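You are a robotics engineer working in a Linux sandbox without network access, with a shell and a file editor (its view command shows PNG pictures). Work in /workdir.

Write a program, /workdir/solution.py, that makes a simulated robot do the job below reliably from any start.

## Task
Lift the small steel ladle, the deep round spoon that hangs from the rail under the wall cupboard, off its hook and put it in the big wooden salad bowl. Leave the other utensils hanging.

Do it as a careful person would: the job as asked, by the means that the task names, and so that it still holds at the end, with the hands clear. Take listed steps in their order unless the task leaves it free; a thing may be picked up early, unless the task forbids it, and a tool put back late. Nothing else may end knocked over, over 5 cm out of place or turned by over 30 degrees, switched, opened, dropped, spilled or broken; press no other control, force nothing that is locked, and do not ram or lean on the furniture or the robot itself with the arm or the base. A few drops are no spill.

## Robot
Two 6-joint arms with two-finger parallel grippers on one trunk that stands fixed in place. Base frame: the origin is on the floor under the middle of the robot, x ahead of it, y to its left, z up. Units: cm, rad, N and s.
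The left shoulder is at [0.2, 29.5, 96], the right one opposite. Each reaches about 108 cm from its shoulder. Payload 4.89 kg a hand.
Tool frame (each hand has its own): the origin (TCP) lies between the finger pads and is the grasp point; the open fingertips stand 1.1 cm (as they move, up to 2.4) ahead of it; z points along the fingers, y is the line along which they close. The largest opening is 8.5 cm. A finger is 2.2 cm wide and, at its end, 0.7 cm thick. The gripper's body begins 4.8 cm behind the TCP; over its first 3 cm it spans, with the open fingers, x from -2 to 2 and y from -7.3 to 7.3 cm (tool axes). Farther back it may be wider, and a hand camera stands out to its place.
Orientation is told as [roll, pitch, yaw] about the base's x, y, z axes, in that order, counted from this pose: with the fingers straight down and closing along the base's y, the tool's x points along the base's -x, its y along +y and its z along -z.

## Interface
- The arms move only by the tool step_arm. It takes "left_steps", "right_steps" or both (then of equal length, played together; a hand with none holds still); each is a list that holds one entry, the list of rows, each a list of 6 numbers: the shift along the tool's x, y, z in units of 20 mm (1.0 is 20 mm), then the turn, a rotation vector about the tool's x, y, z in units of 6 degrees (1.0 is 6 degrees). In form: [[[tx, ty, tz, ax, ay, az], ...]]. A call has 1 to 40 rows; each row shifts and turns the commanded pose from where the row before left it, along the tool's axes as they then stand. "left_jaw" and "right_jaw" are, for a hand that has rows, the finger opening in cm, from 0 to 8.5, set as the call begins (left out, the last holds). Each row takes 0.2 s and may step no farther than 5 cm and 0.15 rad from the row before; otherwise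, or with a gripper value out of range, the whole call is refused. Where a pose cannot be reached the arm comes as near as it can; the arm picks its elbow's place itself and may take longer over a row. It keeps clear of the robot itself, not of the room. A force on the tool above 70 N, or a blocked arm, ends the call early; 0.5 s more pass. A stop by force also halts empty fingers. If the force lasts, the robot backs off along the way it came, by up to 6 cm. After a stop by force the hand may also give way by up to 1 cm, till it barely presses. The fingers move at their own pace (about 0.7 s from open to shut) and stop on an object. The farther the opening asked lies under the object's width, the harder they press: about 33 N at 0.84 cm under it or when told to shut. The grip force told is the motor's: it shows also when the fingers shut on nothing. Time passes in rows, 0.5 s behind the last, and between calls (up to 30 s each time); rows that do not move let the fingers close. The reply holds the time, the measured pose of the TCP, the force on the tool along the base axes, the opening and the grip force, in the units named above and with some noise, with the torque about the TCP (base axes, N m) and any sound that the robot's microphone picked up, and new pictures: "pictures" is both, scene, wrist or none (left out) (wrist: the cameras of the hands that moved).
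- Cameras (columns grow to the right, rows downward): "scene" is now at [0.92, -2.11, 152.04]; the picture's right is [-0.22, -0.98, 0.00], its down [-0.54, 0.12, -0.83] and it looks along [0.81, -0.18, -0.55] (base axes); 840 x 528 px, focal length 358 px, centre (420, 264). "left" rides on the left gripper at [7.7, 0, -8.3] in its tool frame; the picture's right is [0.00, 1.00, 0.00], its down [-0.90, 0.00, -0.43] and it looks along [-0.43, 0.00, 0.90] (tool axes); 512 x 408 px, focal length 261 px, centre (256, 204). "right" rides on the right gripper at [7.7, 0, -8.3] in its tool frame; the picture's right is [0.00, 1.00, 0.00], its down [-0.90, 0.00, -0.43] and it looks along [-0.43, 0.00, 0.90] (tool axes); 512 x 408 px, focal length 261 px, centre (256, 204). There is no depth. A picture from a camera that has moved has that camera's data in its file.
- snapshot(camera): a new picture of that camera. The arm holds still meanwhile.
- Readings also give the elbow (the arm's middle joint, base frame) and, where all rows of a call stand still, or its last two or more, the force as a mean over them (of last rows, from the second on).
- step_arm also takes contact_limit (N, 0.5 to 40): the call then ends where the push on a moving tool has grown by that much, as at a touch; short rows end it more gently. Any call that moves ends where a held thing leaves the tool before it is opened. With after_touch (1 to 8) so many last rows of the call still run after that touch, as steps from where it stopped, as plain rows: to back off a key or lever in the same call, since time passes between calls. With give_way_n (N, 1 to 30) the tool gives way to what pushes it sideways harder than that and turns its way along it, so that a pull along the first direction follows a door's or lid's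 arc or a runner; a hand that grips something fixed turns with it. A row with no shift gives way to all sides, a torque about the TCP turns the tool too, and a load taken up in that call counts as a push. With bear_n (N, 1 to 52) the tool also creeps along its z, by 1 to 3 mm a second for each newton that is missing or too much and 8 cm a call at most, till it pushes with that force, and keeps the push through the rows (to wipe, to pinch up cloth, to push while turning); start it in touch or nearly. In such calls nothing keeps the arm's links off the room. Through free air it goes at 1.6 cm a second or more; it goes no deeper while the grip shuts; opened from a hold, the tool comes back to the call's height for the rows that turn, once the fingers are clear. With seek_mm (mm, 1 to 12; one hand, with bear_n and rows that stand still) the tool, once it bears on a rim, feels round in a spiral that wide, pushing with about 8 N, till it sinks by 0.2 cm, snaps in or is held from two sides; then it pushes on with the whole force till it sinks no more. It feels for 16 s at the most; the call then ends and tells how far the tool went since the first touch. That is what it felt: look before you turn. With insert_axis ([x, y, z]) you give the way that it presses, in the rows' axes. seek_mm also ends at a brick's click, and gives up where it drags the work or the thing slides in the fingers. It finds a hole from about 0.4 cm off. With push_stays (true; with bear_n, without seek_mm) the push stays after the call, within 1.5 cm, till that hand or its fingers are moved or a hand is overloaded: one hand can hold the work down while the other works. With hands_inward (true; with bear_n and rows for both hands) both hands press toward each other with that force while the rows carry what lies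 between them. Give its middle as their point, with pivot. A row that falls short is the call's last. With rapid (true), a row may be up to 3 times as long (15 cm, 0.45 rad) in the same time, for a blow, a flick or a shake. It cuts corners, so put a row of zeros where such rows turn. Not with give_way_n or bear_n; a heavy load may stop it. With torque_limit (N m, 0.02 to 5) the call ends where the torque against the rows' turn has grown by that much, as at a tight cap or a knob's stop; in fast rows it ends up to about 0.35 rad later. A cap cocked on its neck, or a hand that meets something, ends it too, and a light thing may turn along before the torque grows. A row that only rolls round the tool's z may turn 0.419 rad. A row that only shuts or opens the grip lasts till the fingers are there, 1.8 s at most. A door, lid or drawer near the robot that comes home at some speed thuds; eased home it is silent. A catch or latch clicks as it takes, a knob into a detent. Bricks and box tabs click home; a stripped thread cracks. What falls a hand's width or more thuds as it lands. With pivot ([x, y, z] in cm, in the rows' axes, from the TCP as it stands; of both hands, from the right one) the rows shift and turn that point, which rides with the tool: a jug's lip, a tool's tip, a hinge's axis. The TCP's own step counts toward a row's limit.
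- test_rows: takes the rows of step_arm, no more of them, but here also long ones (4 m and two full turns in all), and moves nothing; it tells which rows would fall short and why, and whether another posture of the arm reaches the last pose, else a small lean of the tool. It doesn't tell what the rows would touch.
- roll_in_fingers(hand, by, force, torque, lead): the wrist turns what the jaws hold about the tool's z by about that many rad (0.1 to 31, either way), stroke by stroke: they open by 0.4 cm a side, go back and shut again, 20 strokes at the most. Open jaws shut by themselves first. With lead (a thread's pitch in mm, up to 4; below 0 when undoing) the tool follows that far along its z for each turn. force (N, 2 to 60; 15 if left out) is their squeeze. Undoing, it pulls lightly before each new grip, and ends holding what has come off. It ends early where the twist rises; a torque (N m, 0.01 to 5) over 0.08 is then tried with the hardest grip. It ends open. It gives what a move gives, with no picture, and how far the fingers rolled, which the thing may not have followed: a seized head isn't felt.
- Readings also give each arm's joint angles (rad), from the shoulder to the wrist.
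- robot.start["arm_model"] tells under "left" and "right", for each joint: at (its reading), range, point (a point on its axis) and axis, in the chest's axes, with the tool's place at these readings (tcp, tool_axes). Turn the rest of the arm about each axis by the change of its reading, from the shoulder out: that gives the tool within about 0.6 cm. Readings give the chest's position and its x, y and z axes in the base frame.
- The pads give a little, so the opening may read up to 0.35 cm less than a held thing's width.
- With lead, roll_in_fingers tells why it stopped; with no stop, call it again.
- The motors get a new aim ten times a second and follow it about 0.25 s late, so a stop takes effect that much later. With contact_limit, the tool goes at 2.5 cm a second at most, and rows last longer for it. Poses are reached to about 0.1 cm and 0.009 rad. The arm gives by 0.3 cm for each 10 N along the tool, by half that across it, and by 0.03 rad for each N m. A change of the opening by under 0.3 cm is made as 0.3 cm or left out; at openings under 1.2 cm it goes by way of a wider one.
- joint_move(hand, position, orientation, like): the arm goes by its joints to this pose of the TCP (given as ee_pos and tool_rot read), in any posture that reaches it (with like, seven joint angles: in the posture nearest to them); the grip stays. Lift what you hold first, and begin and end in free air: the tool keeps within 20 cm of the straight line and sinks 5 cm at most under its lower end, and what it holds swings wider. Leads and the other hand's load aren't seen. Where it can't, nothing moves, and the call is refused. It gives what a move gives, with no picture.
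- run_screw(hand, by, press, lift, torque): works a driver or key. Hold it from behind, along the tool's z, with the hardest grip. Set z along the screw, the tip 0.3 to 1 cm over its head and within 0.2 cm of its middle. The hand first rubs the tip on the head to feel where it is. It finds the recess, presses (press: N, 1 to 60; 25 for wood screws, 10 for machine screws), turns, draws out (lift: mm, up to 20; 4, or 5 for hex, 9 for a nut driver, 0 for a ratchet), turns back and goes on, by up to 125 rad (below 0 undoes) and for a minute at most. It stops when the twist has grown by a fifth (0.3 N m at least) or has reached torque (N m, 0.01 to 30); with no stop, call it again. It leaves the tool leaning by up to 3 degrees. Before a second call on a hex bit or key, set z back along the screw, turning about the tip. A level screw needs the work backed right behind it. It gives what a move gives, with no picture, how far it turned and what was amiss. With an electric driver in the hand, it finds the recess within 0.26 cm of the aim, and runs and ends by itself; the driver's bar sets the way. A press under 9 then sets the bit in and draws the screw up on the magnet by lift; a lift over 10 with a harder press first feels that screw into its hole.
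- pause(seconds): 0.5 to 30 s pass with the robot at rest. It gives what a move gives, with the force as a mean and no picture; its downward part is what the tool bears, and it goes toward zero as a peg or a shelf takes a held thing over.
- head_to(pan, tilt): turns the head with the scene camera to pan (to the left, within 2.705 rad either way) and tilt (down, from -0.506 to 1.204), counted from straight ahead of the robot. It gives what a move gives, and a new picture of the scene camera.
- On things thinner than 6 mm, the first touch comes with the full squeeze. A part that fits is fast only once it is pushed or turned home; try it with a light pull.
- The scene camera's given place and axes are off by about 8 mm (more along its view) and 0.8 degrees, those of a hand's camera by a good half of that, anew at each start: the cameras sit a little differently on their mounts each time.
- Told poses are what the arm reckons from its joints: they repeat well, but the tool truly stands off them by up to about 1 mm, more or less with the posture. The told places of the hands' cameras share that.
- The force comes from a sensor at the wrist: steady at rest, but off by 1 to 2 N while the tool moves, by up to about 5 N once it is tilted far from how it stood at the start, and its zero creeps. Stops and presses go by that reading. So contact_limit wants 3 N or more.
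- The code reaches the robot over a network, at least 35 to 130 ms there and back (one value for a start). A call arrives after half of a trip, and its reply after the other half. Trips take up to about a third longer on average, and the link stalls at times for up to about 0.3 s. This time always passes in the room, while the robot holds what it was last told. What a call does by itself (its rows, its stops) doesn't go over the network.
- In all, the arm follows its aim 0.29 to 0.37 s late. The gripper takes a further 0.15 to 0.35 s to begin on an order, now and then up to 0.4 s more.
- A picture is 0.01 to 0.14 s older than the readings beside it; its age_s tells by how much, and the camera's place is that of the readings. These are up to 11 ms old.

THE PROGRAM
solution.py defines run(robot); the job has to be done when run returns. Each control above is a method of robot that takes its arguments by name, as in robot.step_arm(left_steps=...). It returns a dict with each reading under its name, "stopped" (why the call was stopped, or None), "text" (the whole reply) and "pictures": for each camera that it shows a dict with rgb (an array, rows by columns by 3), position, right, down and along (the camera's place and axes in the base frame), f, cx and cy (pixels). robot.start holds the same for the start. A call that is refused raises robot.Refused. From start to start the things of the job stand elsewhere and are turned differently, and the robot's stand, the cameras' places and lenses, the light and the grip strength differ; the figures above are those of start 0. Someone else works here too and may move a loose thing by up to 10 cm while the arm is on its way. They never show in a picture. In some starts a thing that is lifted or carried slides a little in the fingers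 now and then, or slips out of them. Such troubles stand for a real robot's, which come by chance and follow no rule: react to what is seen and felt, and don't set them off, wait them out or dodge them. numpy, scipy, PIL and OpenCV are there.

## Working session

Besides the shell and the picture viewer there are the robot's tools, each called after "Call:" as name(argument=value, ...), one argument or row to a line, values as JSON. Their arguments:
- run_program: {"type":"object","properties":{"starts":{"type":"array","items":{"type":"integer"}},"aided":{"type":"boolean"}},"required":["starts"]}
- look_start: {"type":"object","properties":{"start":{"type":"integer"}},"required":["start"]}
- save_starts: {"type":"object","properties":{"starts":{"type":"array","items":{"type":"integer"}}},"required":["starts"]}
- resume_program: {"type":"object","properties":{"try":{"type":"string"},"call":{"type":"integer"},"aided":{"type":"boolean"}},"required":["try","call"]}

Start 0 reads:
time: 0.0
left_ee_pos: [36.51, 13.19, 137.64]
left_tool_rot: [0.0, 0.0, 0.0]
left_contact_force: [0.0, 0.0, 0.0]
left_moment: [0.0, 0.0, 0.0]
left_width: 8.51
left_gripper_force: 0.1
left_joint angles: [0.431, -0.04, 0.0, 0.972, 0.932, 1.571, 0.431]
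left_elbow: [4.2, 42.1, 138.49]
right_ee_pos: [36.24, -13.82, 133.57]
right_tool_rot: [0.0, 0.0, 0.0]
right_contact_force: [0.0, 0.0, 0.0]
right_moment: [0.0, 0.0, 0.0]
right_width: 8.51
right_gripper_force: 0.1
right_joint angles: [0.419, -0.115, 0.0, 1.164, 1.049, 1.571, 0.419]
right_elbow: [1.21, -43.4, 138.19]
chest position: [-0.0, -0.01, 96.0]
chest axes: [[1.0, 0.0, 0.0], [0.0, 1.0, 0.0], [0.0, 0.0, 1.0]]
head pan, tilt: [-0.218, 0.585]
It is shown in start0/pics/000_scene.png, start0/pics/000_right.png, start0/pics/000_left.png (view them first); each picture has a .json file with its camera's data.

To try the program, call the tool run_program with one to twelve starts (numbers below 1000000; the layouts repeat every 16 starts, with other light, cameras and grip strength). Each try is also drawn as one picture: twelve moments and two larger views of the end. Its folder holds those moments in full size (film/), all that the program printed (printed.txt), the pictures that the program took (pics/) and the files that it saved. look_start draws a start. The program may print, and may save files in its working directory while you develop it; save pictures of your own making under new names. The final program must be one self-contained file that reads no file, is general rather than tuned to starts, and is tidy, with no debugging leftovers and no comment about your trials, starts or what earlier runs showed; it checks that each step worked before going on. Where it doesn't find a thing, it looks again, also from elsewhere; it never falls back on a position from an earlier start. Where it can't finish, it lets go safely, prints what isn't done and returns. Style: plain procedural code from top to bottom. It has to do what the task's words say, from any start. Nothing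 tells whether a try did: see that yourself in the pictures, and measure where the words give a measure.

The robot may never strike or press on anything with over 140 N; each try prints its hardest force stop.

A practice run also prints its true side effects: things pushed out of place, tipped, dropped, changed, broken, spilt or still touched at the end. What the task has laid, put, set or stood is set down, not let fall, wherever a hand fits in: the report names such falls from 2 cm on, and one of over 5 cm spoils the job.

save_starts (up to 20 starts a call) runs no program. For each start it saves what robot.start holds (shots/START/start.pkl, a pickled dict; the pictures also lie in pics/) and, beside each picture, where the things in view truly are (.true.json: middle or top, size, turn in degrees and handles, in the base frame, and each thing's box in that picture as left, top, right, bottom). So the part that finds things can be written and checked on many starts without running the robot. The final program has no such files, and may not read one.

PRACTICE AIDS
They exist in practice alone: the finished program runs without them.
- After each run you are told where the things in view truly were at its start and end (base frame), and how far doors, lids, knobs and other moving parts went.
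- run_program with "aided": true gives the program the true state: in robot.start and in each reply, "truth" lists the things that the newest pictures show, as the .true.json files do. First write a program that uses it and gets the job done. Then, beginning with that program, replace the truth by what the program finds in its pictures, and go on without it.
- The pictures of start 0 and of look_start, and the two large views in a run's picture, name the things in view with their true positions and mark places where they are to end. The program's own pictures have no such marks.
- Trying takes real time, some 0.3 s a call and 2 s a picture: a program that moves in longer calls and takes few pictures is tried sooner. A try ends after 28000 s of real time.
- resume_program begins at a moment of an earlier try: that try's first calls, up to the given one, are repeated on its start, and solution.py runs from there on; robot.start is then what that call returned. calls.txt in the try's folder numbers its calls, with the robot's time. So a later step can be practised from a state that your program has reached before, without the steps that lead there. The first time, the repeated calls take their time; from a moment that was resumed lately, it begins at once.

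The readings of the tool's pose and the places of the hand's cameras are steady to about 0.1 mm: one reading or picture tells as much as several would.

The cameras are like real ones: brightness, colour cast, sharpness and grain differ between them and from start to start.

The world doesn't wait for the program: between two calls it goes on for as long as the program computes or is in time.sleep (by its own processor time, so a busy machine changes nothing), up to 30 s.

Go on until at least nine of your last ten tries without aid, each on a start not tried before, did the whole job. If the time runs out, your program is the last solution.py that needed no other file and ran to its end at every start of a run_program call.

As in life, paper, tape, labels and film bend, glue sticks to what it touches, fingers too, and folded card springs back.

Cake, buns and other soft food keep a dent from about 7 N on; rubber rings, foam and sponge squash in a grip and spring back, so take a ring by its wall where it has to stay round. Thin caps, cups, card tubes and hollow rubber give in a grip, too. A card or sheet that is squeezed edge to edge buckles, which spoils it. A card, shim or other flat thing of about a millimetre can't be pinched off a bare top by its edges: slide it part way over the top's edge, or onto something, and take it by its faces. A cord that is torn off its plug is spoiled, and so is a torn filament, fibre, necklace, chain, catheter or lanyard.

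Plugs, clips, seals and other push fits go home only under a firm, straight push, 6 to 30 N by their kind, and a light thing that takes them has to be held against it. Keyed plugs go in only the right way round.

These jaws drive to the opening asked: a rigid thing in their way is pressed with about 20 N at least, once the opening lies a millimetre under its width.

```bash
cd /workdir; ls -laR . | head -50; cat start0/pics/*.json; nproc; free -g; python3 -V; pip list 2>/dev/null
```

```text
.:
total 16
drwxr-xr-x  4 agent agent 4096 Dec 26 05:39 .
drwxr-xr-x 22 root  root  4096 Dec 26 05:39 ..
drwxr-xr-x  2 agent agent 4096 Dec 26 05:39 pics
drwxr-xr-x  3 agent agent 4096 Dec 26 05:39 start0

./pics:
total 8
drwxr-xr-x 2 agent agent 4096 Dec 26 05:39 .
drwxr-xr-x 4 agent agent 4096 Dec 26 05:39 ..

./start0:
total 12
drwxr-xr-x 3 agent agent 4096 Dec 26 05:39 .
drwxr-xr-x 4 agent agent 4096 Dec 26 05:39 ..
drwxr-xr-x 2 agent agent 4096 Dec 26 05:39 pics

./start0/pics:
total 1188
drwxr-xr-x 2 agent agent   4096 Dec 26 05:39 .
drwxr-xr-x 3 agent agent   4096 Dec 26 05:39 ..
-rw-r--r-- 1 agent agent    194 Jan  1  1970 000_left.json
-rw-r--r-- 1 agent agent 280981 Jan  1  1970 000_left.png
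-rw-r--r-- 1 agent agent    195 Jan  1  1970 000_right.json
-rw-r--r-- 1 agent agent 317004 Jan  1  1970 000_right.png
-rw-r--r-- 1 agent agent    195 Jan  1  1970 000_scene.json
-rw-r--r-- 1 agent agent 592801 Jan  1  1970 000_scene.png
{"position": [28.8, 13.16, 146.01], "right": [-0.0003, 1.0, -0.0006], "down": [0.9025, 0.0005, 0.4307], "along": [0.4307, -0.0004, -0.9025], "f": 261.4, "cx": 256.0, "cy": 204.0, "age_s": 0.053}{"position": [28.5, -13.93, 141.94], "right": [-0.0005, 1.0, -0.0005], "down": [0.9024, 0.0007, 0.4309], "along": [0.4309, -0.0002, -0.9024], "f": 261.4, "cx": 256.0, "cy": 204.0, "age_s": 0.046}{"position": [0.92, -2.11, 152.04], "right": [-0.2163, -0.9763, 0.0], "down": [-0.5391, 0.1194, -0.8337], "along": [0.814, -0.1803, -0.5522], "f": 357.9, "cx": 420.0, "cy": 264.0, "age_s": 0.038}2
               total        used        free      shared  buff/cache   available
Mem:               3           0           3           0           0           3
Swap:              0           0           0
Python 3.13.15
```

View /workdir/start0/pics/000_scene.png

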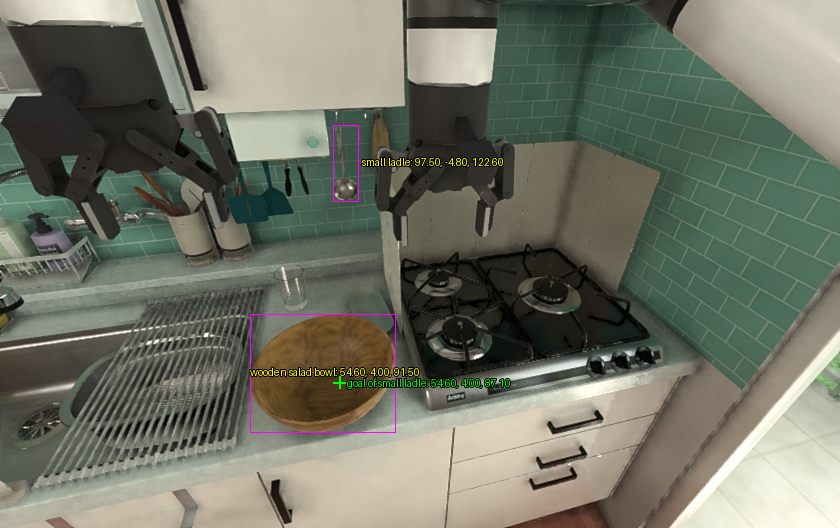

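View /workdir/start0/pics/000_right.png

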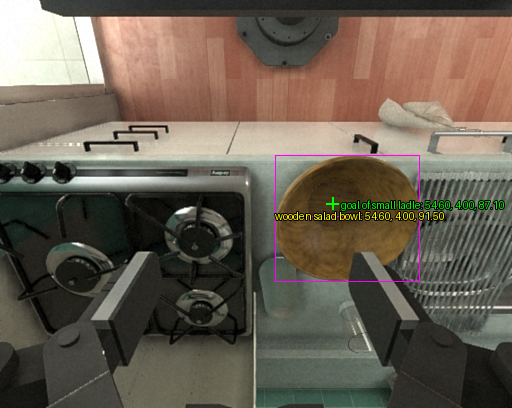

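View /workdir/start0/pics/000_left.png

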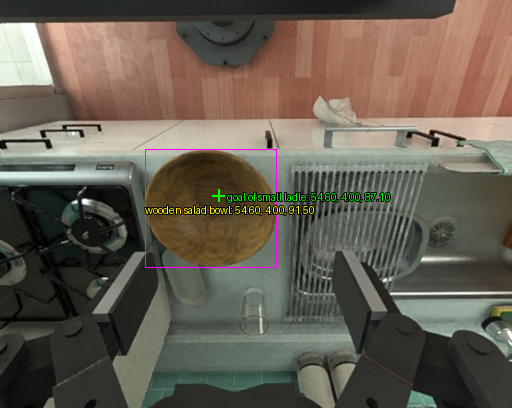

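Call:
save_starts(
  starts=[0,1,2,3,4,5,6,7,8,9,10,11,12,13,14,15],
)

```text
shots/0: start.pkl, pics/000_scene.true.json, pics/000_right.true.json, pics/000_left.true.json
shots/1: start.pkl, pics/000_scene.true.json, pics/000_right.true.json, pics/000_left.true.json
shots/2: start.pkl, pics/000_scene.true.json, pics/000_right.true.json, pics/000_left.true.json
shots/3: start.pkl, pics/000_scene.true.json, pics/000_right.true.json, pics/000_left.true.json
shots/4: start.pkl, pics/000_scene.true.json, pics/000_right.true.json, pics/000_left.true.json
shots/5: start.pkl, pics/000_scene.true.json, pics/000_right.true.json, pics/000_left.true.json
shots/6: start.pkl, pics/000_scene.true.json, pics/000_right.true.json, pics/000_left.true.json
shots/7: start.pkl, pics/000_scene.true.json, pics/000_right.true.json, pics/000_left.true.json
shots/8: start.pkl, pics/000_scene.true.json, pics/000_right.true.json, pics/000_left.true.json
shots/9: start.pkl, pics/000_scene.true.json, pics/000_right.true.json, pics/000_left.true.json
shots/10: start.pkl, pics/000_scene.true.json, pics/000_right.true.json, pics/000_left.true.json
shots/11: start.pkl, pics/000_scene.true.json, pics/000_right.true.json, pics/000_left.true.json
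shots/12: start.pkl, pics/000_scene.true.json, pics/000_right.true.json, pics/000_left.true.json
shots/13: start.pkl, pics/000_scene.true.json, pics/000_right.true.json, pics/000_left.true.json
shots/14: start.pkl, pics/000_scene.true.json, pics/000_right.true.json, pics/000_left.true.json
shots/15: start.pkl, pics/000_scene.true.json, pics/000_right.true.json, pics/000_left.true.json
```

```bash
cd /workdir; ls shots/0 shots/0/pics; cat shots/0/pics/000_scene.true.json; python3 -c "
import pickle,pprint
s=pickle.load(open('shots/0/start.pkl','rb'))
for k,v in s.items():
    if k=='pictures':
        for c,p in v.items(): print(c,{a:(b.shape if a=='rgb' else b) for a,b in p.items()})
    else: print(k,repr(v))
"
for i in $(seq 0 15); do echo $i; cat shots/$i/pics/000_scene.true.json | tr -d ' \n'; echo; done
```

```text
shots/0:
pics
start.pkl

shots/0/pics:
000_left.json
000_left.png
000_left.true.json
000_right.json
000_right.png
000_right.true.json
000_scene.json
000_scene.png
000_scene.true.json
{"time_s": 0.0, "things": [{"name": "small ladle", "centre": [97.5, -4.8, 122.6], "size": [6.6, 15.4, 14.0], "yaw": -90.0, "tilt": 42, "foot_top_z": [112.2, 132.9], "box": [333, 125, 358, 201]}, {"name": "wooden salad bowl", "centre": [54.6, 4.0, 91.5], "size": [28.0, 27.6, 11.0], "yaw": -90.0, "tilt": 0, "foot_top_z": [86.0, 97.0], "box": [250, 314, 395, 432]}]}stopped None
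text 'time: 0.0\nleft_ee_pos: [36.51, 13.19, 137.64]\nleft_tool_rot: [0.0, 0.0, 0.0]\nleft_contact_force: [0.0, 0.0, 0.0]\nleft_moment: [0.0, 0.0, 0.0]\nleft_width: 8.51\nleft_gripper_force: 0.1\nleft_joint angles: [0.431, -0.04, 0.0, 0.972, 0.932, 1.571, 0.431]\nleft_elbow: [4.2, 42.1, 138.49]\nright_ee_pos: [36.24, -13.82, 133.57]\nright_tool_rot: [0.0, 0.0, 0.0]\nright_contact_force: [0.0, 0.0, 0.0]\nright_moment: [0.0, 0.0, 0.0]\nright_width: 8.51\nright_gripper_force: 0.1\nright_joint angles: [0.419, -0.115, 0.0, 1.164, 1.049, 1.571, 0.419]\nright_elbow: [1.21, -43.4, 138.19]\nchest position: [-0.0, -0.01, 96.0]\nchest axes: [[1.0, 0.0, 0.0], [0.0, 1.0, 0.0], [0.0, 0.0, 1.0]]\nhead pan, tilt: [-0.218, 0.585]'
time 0.0
left_ee_pos [36.51, 13.19, 137.64]
left_tool_rot [0.0, 0.0, 0.0]
left_contact_force [0.0, 0.0, 0.0]
left_moment [0.0, 0.0, 0.0]
left_width 8.51
left_gripper_force 0.1
left_joint angles [0.431, -0.04, 0.0, 0.972, 0.932, 1.571, 0.431]
left_elbow [4.2, 42.1, 138.49]
right_ee_pos [36.24, -13.82, 133.57]
right_tool_rot [0.0, 0.0, 0.0]
right_contact_force [0.0, 0.0, 0.0]
right_moment [0.0, 0.0, 0.0]
right_width 8.51
right_gripper_force 0.1
right_joint angles [0.419, -0.115, 0.0, 1.164, 1.049, 1.571, 0.419]
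right_elbow [1.21, -43.4, 138.19]
chest position [-0.0, -0.01, 96.0]
chest axes [[1.0, 0.0, 0.0], [0.0, 1.0, 0.0], [0.0, 0.0, 1.0]]
head pan, tilt [-0.218, 0.585]
scene {'position': array([  0.92,  -2.11, 152.04]), 'right': array([-0.2163, -0.9763,  0.    ]), 'down': array([-0.5391,  0.1194, -0.8337]), 'along': array([ 0.814 , -0.1803, -0.5522]), 'f': 357.9, 'cx': 420.0, 'cy': 264.0, 'age_s': 0.038, 'rgb': (528, 840, 3)}
right {'position': array([ 28.5 , -13.93, 141.94]), 'right': array([-5.e-04,  1.e+00, -5.e-04]), 'down': array([9.024e-01, 7.000e-04, 4.309e-01]), 'along': array([ 4.309e-01, -2.000e-04, -9.024e-01]), 'f': 261.4, 'cx': 256.0, 'cy': 204.0, 'age_s': 0.046, 'rgb': (408, 512, 3)}
left {'position': array([ 28.8 ,  13.16, 146.01]), 'right': array([-3.e-04,  1.e+00, -6.e-04]), 'down': array([9.025e-01, 5.000e-04, 4.307e-01]), 'along': array([ 4.307e-01, -4.000e-04, -9.025e-01]), 'f': 261.4, 'cx': 256.0, 'cy': 204.0, 'age_s': 0.053, 'rgb': (408, 512, 3)}
arm_model {'left': {'at': [0.43197, -0.04014, 0.0, 0.9725, 0.93235, 1.57062, 0.43197], 'range': [[-2.96706, 2.96706], [-1.65806, 1.95477], [0.0, 0.0], [0.03491, 2.86234], [-1.15192, 4.76475], [-2.96706, 2.96706], [-3.05433, 3.05433]], 'point': [[6.0, 42.0, 0.0], [0.22, 29.47, 0.0], [0.22, 29.47, 0.0], [4.16, 42.08, 42.47], [32.74, 28.9, 65.83], [27.43, 17.37, 65.83], [36.51, 13.18, 55.83]], 'axis': [[0.0, 0.0, -1.0], [0.4186, 0.9082, 0.0], [0.0, 0.0, 0.0], [0.4186, 0.9082, 0.0], [-0.4186, -0.9082, 0.0], [0.9082, -0.4186, 0.0001], [0.0, 0.0002, 1.0]], 'slides': [False, False, False, False, False, False, False], 'tcp': [36.51, 13.18, 41.63], 'tool_axes': [[-1.0, 0.0, 0.0], [0.0, 1.0, -0.0002], [0.0, -0.0002, -1.0]]}, 'right': {'at': [0.41975, -0.11554, 0.0, 1.16413, 1.04877, 1.57027, 0.4194], 'range': [[-2.96706,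 2.96706], [-1.65806, 1.95477], [0.0, 0.0], [0.03491, 2.86234], [-1.15192, 4.76475], [-2.96706, 2.96706], [-3.05433, 3.05433]], 'point': [[6.0, -42.0, 0.0], [0.38, -29.4, 0.0], [0.38, -29.4, 0.0], [1.24, -43.36, 42.22], [32.27, -29.51, 61.77], [27.1, -17.91, 61.77], [36.23, -13.83, 51.77]], 'axis': [[0.0, 0.0, 1.0], [-0.4075, 0.9132, 0.0], [0.0, 0.0, 0.0], [-0.4075, 0.9132, 0.0], [0.4075, -0.9132, 0.0], [-0.9132, -0.4075, -0.0001], [-0.0001, 0.0004, -1.0]], 'slides': [False, False, False, False, False, False, False], 'tcp': [36.23, -13.83, 37.56], 'tool_axes': [[-1.0, -0.0002, 0.0001], [-0.0002, 1.0, 0.0004], [-0.0001, 0.0004, -1.0]]}}
0
{"time_s":0.0,"things":[{"name":"smallladle","centre":[97.5,-4.8,122.6],"size":[6.6,15.4,14.0],"yaw":-90.0,"tilt":42,"foot_top_z":[112.2,132.9],"box":[333,125,358,201]},{"name":"woodensaladbowl","centre":[54.6,4.0,91.5],"size":[28.0,27.6,11.0],"yaw":-90.0,"tilt":0,"foot_top_z":[86.0,97.0],"box":[250,314,395,432]}]}
1
{"time_s":0.0,"things":[{"name":"smallladle","centre":[87.5,0.2,122.6],"size":[6.6,15.4,14.0],"yaw":-90.0,"tilt":42,"foot_top_z":[112.2,132.9],"box":[471,75,498,164]},{"name":"woodensaladbowl","centre":[47.0,9.0,91.5],"size":[28.0,27.6,11.0],"yaw":-90.0,"tilt":0,"foot_top_z":[86.0,97.0],"box":[351,276,496,395]},{"name":"firstscreenleaf","centre":[65.4,-9.0,105.5],"moves":"turns","axis":[0.0,0.0,1.0],"pivot":[73.0,-9.0,106.0],"now":0.0,"shut_open":[0.0,165.0],"box":[506,139,543,328]},{"name":"papertowelboxdoor","centre":[72.6,12.0,134.3],"handles":[[70.7,6.0,133.1]],"moves":"turns","axis":[0.0,0.0,-1.0],"pivot":[72.7,21.5,129.7],"now":0.0,"shut_open":[0.0,100.0],"box":[376,52,481,111]}]}
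2
{"time_s":0.0,"things":[{"name":"smallladle","centre":[97.5,-4.8,122.6],"size":[6.6,15.4,14.0],"yaw":-90.0,"tilt":42,"foot_top_z":[112.2,132.9],"box":[401,114,423,185]},{"name":"woodensaladbowl","centre":[56.2,12.9,91.5],"size":[28.0,27.6,11.0],"yaw":-87.0,"tilt":0,"foot_top_z":[86.0,97.0],"box":[281,284,406,382]}]}
3
{"time_s":0.0,"things":[{"name":"smallladle","centre":[92.5,0.2,122.6],"size":[6.6,15.4,14.0],"yaw":-90.0,"tilt":42,"foot_top_z":[112.2,132.9],"box":[387,51,415,143]},{"name":"woodensaladbowl","centre":[51.2,9.0,91.5],"size":[28.0,27.6,11.0],"yaw":-90.0,"tilt":0,"foot_top_z":[86.0,97.0],"box":[283,265,435,386]},{"name":"papertowelboxdoor","centre":[77.6,11.9,134.3],"handles":[[75.7,6.0,133.1]],"moves":"turns","axis":[0.0,0.0,-1.0],"pivot":[77.7,21.5,129.7],"now":0.0,"shut_open":[0.0,100.0],"box":[270,28,384,88]}]}
4
{"time_s":0.0,"things":[{"name":"smallladle","centre":[92.5,-4.8,122.6],"size":[6.6,15.4,14.0],"yaw":-90.0,"tilt":42,"foot_top_z":[112.2,132.9],"box":[427,50,455,146]},{"name":"woodensaladbowl","centre":[51.0,4.0,91.5],"size":[28.0,27.6,11.0],"yaw":-90.0,"tilt":0,"foot_top_z":[86.0,97.0],"box":[317,273,476,401]},{"name":"papertowelboxdoor","centre":[77.6,6.9,134.3],"handles":[[75.7,1.0,133.1]],"moves":"turns","axis":[0.0,0.0,-1.0],"pivot":[77.7,16.5,129.7],"now":0.0,"shut_open":[0.0,100.0],"box":[319,27,433,88]}]}
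5
{"time_s":0.0,"things":[{"name":"smallladle","centre":[92.5,0.2,122.6],"size":[6.6,15.4,14.0],"yaw":-90.0,"tilt":42,"foot_top_z":[112.2,132.9],"box":[437,90,464,178]},{"name":"woodensaladbowl","centre":[51.3,9.0,91.5],"size":[28.0,27.6,11.0],"yaw":-90.0,"tilt":0,"foot_top_z":[86.0,97.0],"box":[320,296,471,419]},{"name":"papertowelboxdoor","centre":[77.6,11.9,134.3],"handles":[[75.7,6.0,133.1]],"moves":"turns","axis":[0.0,0.0,-1.0],"pivot":[77.7,21.5,129.7],"now":0.0,"shut_open":[0.0,100.0],"box":[336,71,439,125]},{"name":"firstscreenleaf","centre":[70.4,-9.0,105.5],"moves":"turns","axis":[0.0,0.0,1.0],"pivot":[78.0,-9.0,106.0],"now":0.0,"shut_open":[0.0,165.0],"box":[481,151,506,344]}]}
6
{"time_s":0.0,"things":[{"name":"smallladle","centre":[87.5,0.2,122.6],"size":[6.6,15.4,14.0],"yaw":-90.0,"tilt":42,"foot_top_z":[112.2,132.9],"box":[355,61,383,154]},{"name":"woodensaladbowl","centre":[46.2,9.0,91.5],"size":[28.0,27.6,11.0],"yaw":-90.0,"tilt":0,"foot_top_z":[86.0,97.0],"box":[255,280,411,409]},{"name":"papertowelboxdoor","centre":[72.6,11.9,134.3],"handles":[[70.7,6.0,133.1]],"moves":"turns","axis":[0.0,0.0,-1.0],"pivot":[72.7,21.5,129.7],"now":0.0,"shut_open":[0.0,100.0],"box":[223,40,348,104]},{"name":"firstscreenleaf","centre":[65.4,-9.0,105.5],"moves":"turns","axis":[0.0,0.0,1.0],"pivot":[73.0,-9.0,106.0],"now":0.0,"shut_open":[0.0,165.0],"box":[413,124,424,313]},{"name":"papertowel","centre":[76.7,11.5,129.7],"corners":[[78.5,4.0,129.5],[78.7,19.0,127.7],[73.4,19.0,130.1],[73.4,4.0,130.1]],"top_z":130.1,"own_corners":[[78.7,19.0,127.7],[78.4,4.0,127.7],[73.4,4.0,130.1],[73.4,19.0,130.1]],"lies_open":0.74,"box":[266,100,345,104]}]}
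7
{"time_s":0.0,"things":[{"name":"smallladle","centre":[92.5,-4.8,122.6],"size":[6.6,15.4,14.0],"yaw":-90.0,"tilt":42,"foot_top_z":[112.2,132.9],"box":[353,62,382,157]},{"name":"woodensaladbowl","centre":[57.0,8.1,91.5],"size":[28.0,27.6,11.0],"yaw":-90.0,"tilt":0,"foot_top_z":[86.0,97.0],"box":[239,273,395,394]},{"name":"firstscreenleaf","centre":[70.4,-14.0,105.5],"moves":"turns","axis":[0.0,0.0,1.0],"pivot":[78.0,-14.0,106.0],"now":0.0,"shut_open":[0.0,165.0],"box":[417,128,431,323]},{"name":"papertowelboxdoor","centre":[77.6,6.9,134.3],"handles":[[75.7,1.0,133.1]],"moves":"turns","axis":[0.0,0.0,-1.0],"pivot":[77.7,16.5,129.7],"now":0.0,"shut_open":[0.0,100.0],"box":[224,42,350,108]}]}
8
{"time_s":0.0,"things":[{"name":"smallladle","centre":[92.5,0.2,122.6],"size":[6.6,15.4,14.0],"yaw":-90.0,"tilt":42,"foot_top_z":[112.2,132.9],"box":[537,36,574,137]},{"name":"woodensaladbowl","centre":[51.3,12.5,91.5],"size":[28.0,27.6,11.0],"yaw":-176.0,"tilt":0,"foot_top_z":[86.0,97.0],"box":[373,252,527,373]}]}
9
{"time_s":0.0,"things":[{"name":"smallladle","centre":[92.5,-4.8,122.6],"size":[6.6,15.4,14.0],"yaw":-90.0,"tilt":42,"foot_top_z":[112.2,132.9],"box":[515,60,546,146]},{"name":"woodensaladbowl","centre":[52.1,7.0,91.5],"size":[28.0,27.6,11.0],"yaw":101.0,"tilt":0,"foot_top_z":[86.0,97.0],"box":[391,244,519,343]},{"name":"papertowelboxdoor","centre":[77.6,6.9,134.3],"handles":[[75.7,1.0,133.1]],"moves":"turns","axis":[0.0,0.0,-1.0],"pivot":[77.7,16.5,129.7],"now":0.0,"shut_open":[0.0,100.0],"box":[440,35,540,93]},{"name":"firstscreenleaf","centre":[70.4,-14.0,105.5],"moves":"turns","axis":[0.0,0.0,1.0],"pivot":[78.0,-14.0,106.0],"now":0.0,"shut_open":[0.0,165.0],"box":[538,122,592,297]}]}
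10
{"time_s":0.0,"things":[{"name":"smallladle","centre":[92.5,5.2,122.6],"size":[6.6,15.4,14.0],"yaw":-90.0,"tilt":42,"foot_top_z":[112.2,132.9],"box":[434,53,465,153]},{"name":"woodensaladbowl","centre":[51.6,14.0,91.5],"size":[28.0,27.6,11.0],"yaw":-90.0,"tilt":0,"foot_top_z":[86.0,97.0],"box":[297,283,465,417]},{"name":"papertowelboxdoor","centre":[77.6,17.0,134.3],"handles":[[75.7,11.0,133.1]],"moves":"turns","axis":[0.0,0.0,-1.0],"pivot":[77.7,26.5,129.7],"now":0.0,"shut_open":[0.0,100.0],"box":[321,29,433,92]}]}
11
{"time_s":0.0,"things":[{"name":"smallladle","centre":[92.5,0.2,122.6],"size":[6.6,15.4,14.0],"yaw":-90.0,"tilt":42,"foot_top_z":[112.2,132.9],"box":[552,48,590,139]},{"name":"woodensaladbowl","centre":[50.7,9.7,91.5],"size":[28.0,27.6,11.0],"yaw":-81.0,"tilt":0,"foot_top_z":[86.0,97.0],"box":[417,239,547,341]},{"name":"papertowelboxdoor","centre":[77.6,11.9,134.3],"handles":[[75.7,6.0,133.1]],"moves":"turns","axis":[0.0,0.0,-1.0],"pivot":[77.7,21.5,129.7],"now":0.0,"shut_open":[0.0,100.0],"box":[481,21,581,84]},{"name":"firstscreenleaf","centre":[70.4,-9.0,105.5],"moves":"turns","axis":[0.0,0.0,1.0],"pivot":[78.0,-9.0,106.0],"now":0.0,"shut_open":[0.0,165.0],"box":[560,117,626,295]}]}
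12
{"time_s":0.0,"things":[{"name":"smallladle","centre":[92.5,0.2,122.6],"size":[6.6,15.4,14.0],"yaw":-90.0,"tilt":42,"foot_top_z":[112.2,132.9],"box":[549,81,585,166]},{"name":"woodensaladbowl","centre":[51.0,11.7,91.5],"size":[28.0,27.6,11.0],"yaw":95.0,"tilt":0,"foot_top_z":[86.0,97.0],"box":[408,260,536,362]}]}
13
{"time_s":0.0,"things":[{"name":"smallladle","centre":[87.5,-4.8,122.6],"size":[6.6,15.4,14.0],"yaw":-90.0,"tilt":42,"foot_top_z":[112.2,132.9],"box":[479,74,505,161]},{"name":"woodensaladbowl","centre":[45.0,2.8,91.5],"size":[28.0,27.6,11.0],"yaw":-177.0,"tilt":0,"foot_top_z":[86.0,97.0],"box":[375,276,517,394]},{"name":"papertowelboxdoor","centre":[72.6,7.0,134.3],"handles":[[70.7,1.0,133.1]],"moves":"turns","axis":[0.0,0.0,-1.0],"pivot":[72.7,16.5,129.7],"now":0.0,"shut_open":[0.0,100.0],"box":[392,52,495,109]},{"name":"papertowel","centre":[76.7,6.5,129.7],"corners":[[78.5,-1.0,129.5],[78.7,14.0,127.7],[73.4,14.0,130.1],[73.4,-1.0,130.1]],"top_z":130.1,"own_corners":[[78.7,14.0,127.7],[78.4,-1.0,127.7],[73.4,-1.0,130.1],[73.4,14.0,130.1]],"lies_open":0.74,"box":[413,106,482,111]},{"name":"firstscreenleaf","centre":[65.4,-14.0,105.5],"moves":"turns","axis":[0.0,0.0,1.0],"pivot":[73.0,-14.0,106.0],"now":0.0,"shut_open":[0.0,165.0],"box":[513,136,558,317]}]}
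14
{"time_s":0.0,"things":[{"name":"smallladle","centre":[87.5,0.2,122.6],"size":[6.6,15.4,14.0],"yaw":-90.0,"tilt":42,"foot_top_z":[112.2,132.9],"box":[402,65,430,158]},{"name":"woodensaladbowl","centre":[44.7,9.0,91.5],"size":[28.0,27.6,11.0],"yaw":-90.0,"tilt":0,"foot_top_z":[86.0,97.0],"box":[289,288,446,419]},{"name":"papertowelboxdoor","centre":[72.6,11.9,134.3],"handles":[[70.7,6.0,133.1]],"moves":"turns","axis":[0.0,0.0,-1.0],"pivot":[72.7,21.5,129.7],"now":0.0,"shut_open":[0.0,100.0],"box":[287,47,400,105]},{"name":"firstscreenleaf","centre":[65.4,-9.0,105.5],"moves":"turns","axis":[0.0,0.0,1.0],"pivot":[73.0,-9.0,106.0],"now":0.0,"shut_open":[0.0,165.0],"box":[453,130,473,325]}]}
15
{"time_s":0.0,"things":[{"name":"smallladle","centre":[87.5,0.2,122.6],"size":[6.6,15.4,14.0],"yaw":-90.0,"tilt":42,"foot_top_z":[112.2,132.9],"box":[493,58,521,145]},{"name":"woodensaladbowl","centre":[47.0,6.6,91.5],"size":[28.0,27.6,11.0],"yaw":-6.0,"tilt":0,"foot_top_z":[86.0,97.0],"box":[389,247,517,350]},{"name":"papertowelboxdoor","centre":[72.6,11.9,134.3],"handles":[[70.7,6.0,133.1]],"moves":"turns","axis":[0.0,0.0,-1.0],"pivot":[72.7,21.5,129.7],"now":0.0,"shut_open":[0.0,100.0],"box":[411,34,509,93]},{"name":"firstscreenleaf","centre":[65.4,-9.0,105.5],"moves":"turns","axis":[0.0,0.0,1.0],"pivot":[73.0,-9.0,106.0],"now":0.0,"shut_open":[0.0,165.0],"box":[515,123,561,293]},{"name":"papertowel","centre":[76.7,11.5,129.7],"corners":[[78.5,4.0,129.5],[78.7,19.0,127.7],[73.4,19.0,130.1],[73.4,4.0,130.1]],"top_z":130.1,"own_corners":[[78.7,19.0,127.7],[78.4,4.0,127.7],[73.4,4.0,130.1],[73.4,19.0,130.1]],"lies_open":0.74,"box":[430,89,496,95]}]}
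```

```bash
cd /workdir; mkdir -p dev; python3 -c "
from PIL import Image
for k in range(4):
    M=Image.new('RGB',(1680,1056))
    for j in range(4):
        M.paste(Image.open(f'shots/{4*k+j}/pics/000_scene.png'),(840*(j%2),528*(j//2)))
    M.save(f'dev/m{k}.png')
"
```

```text
(no output)
```

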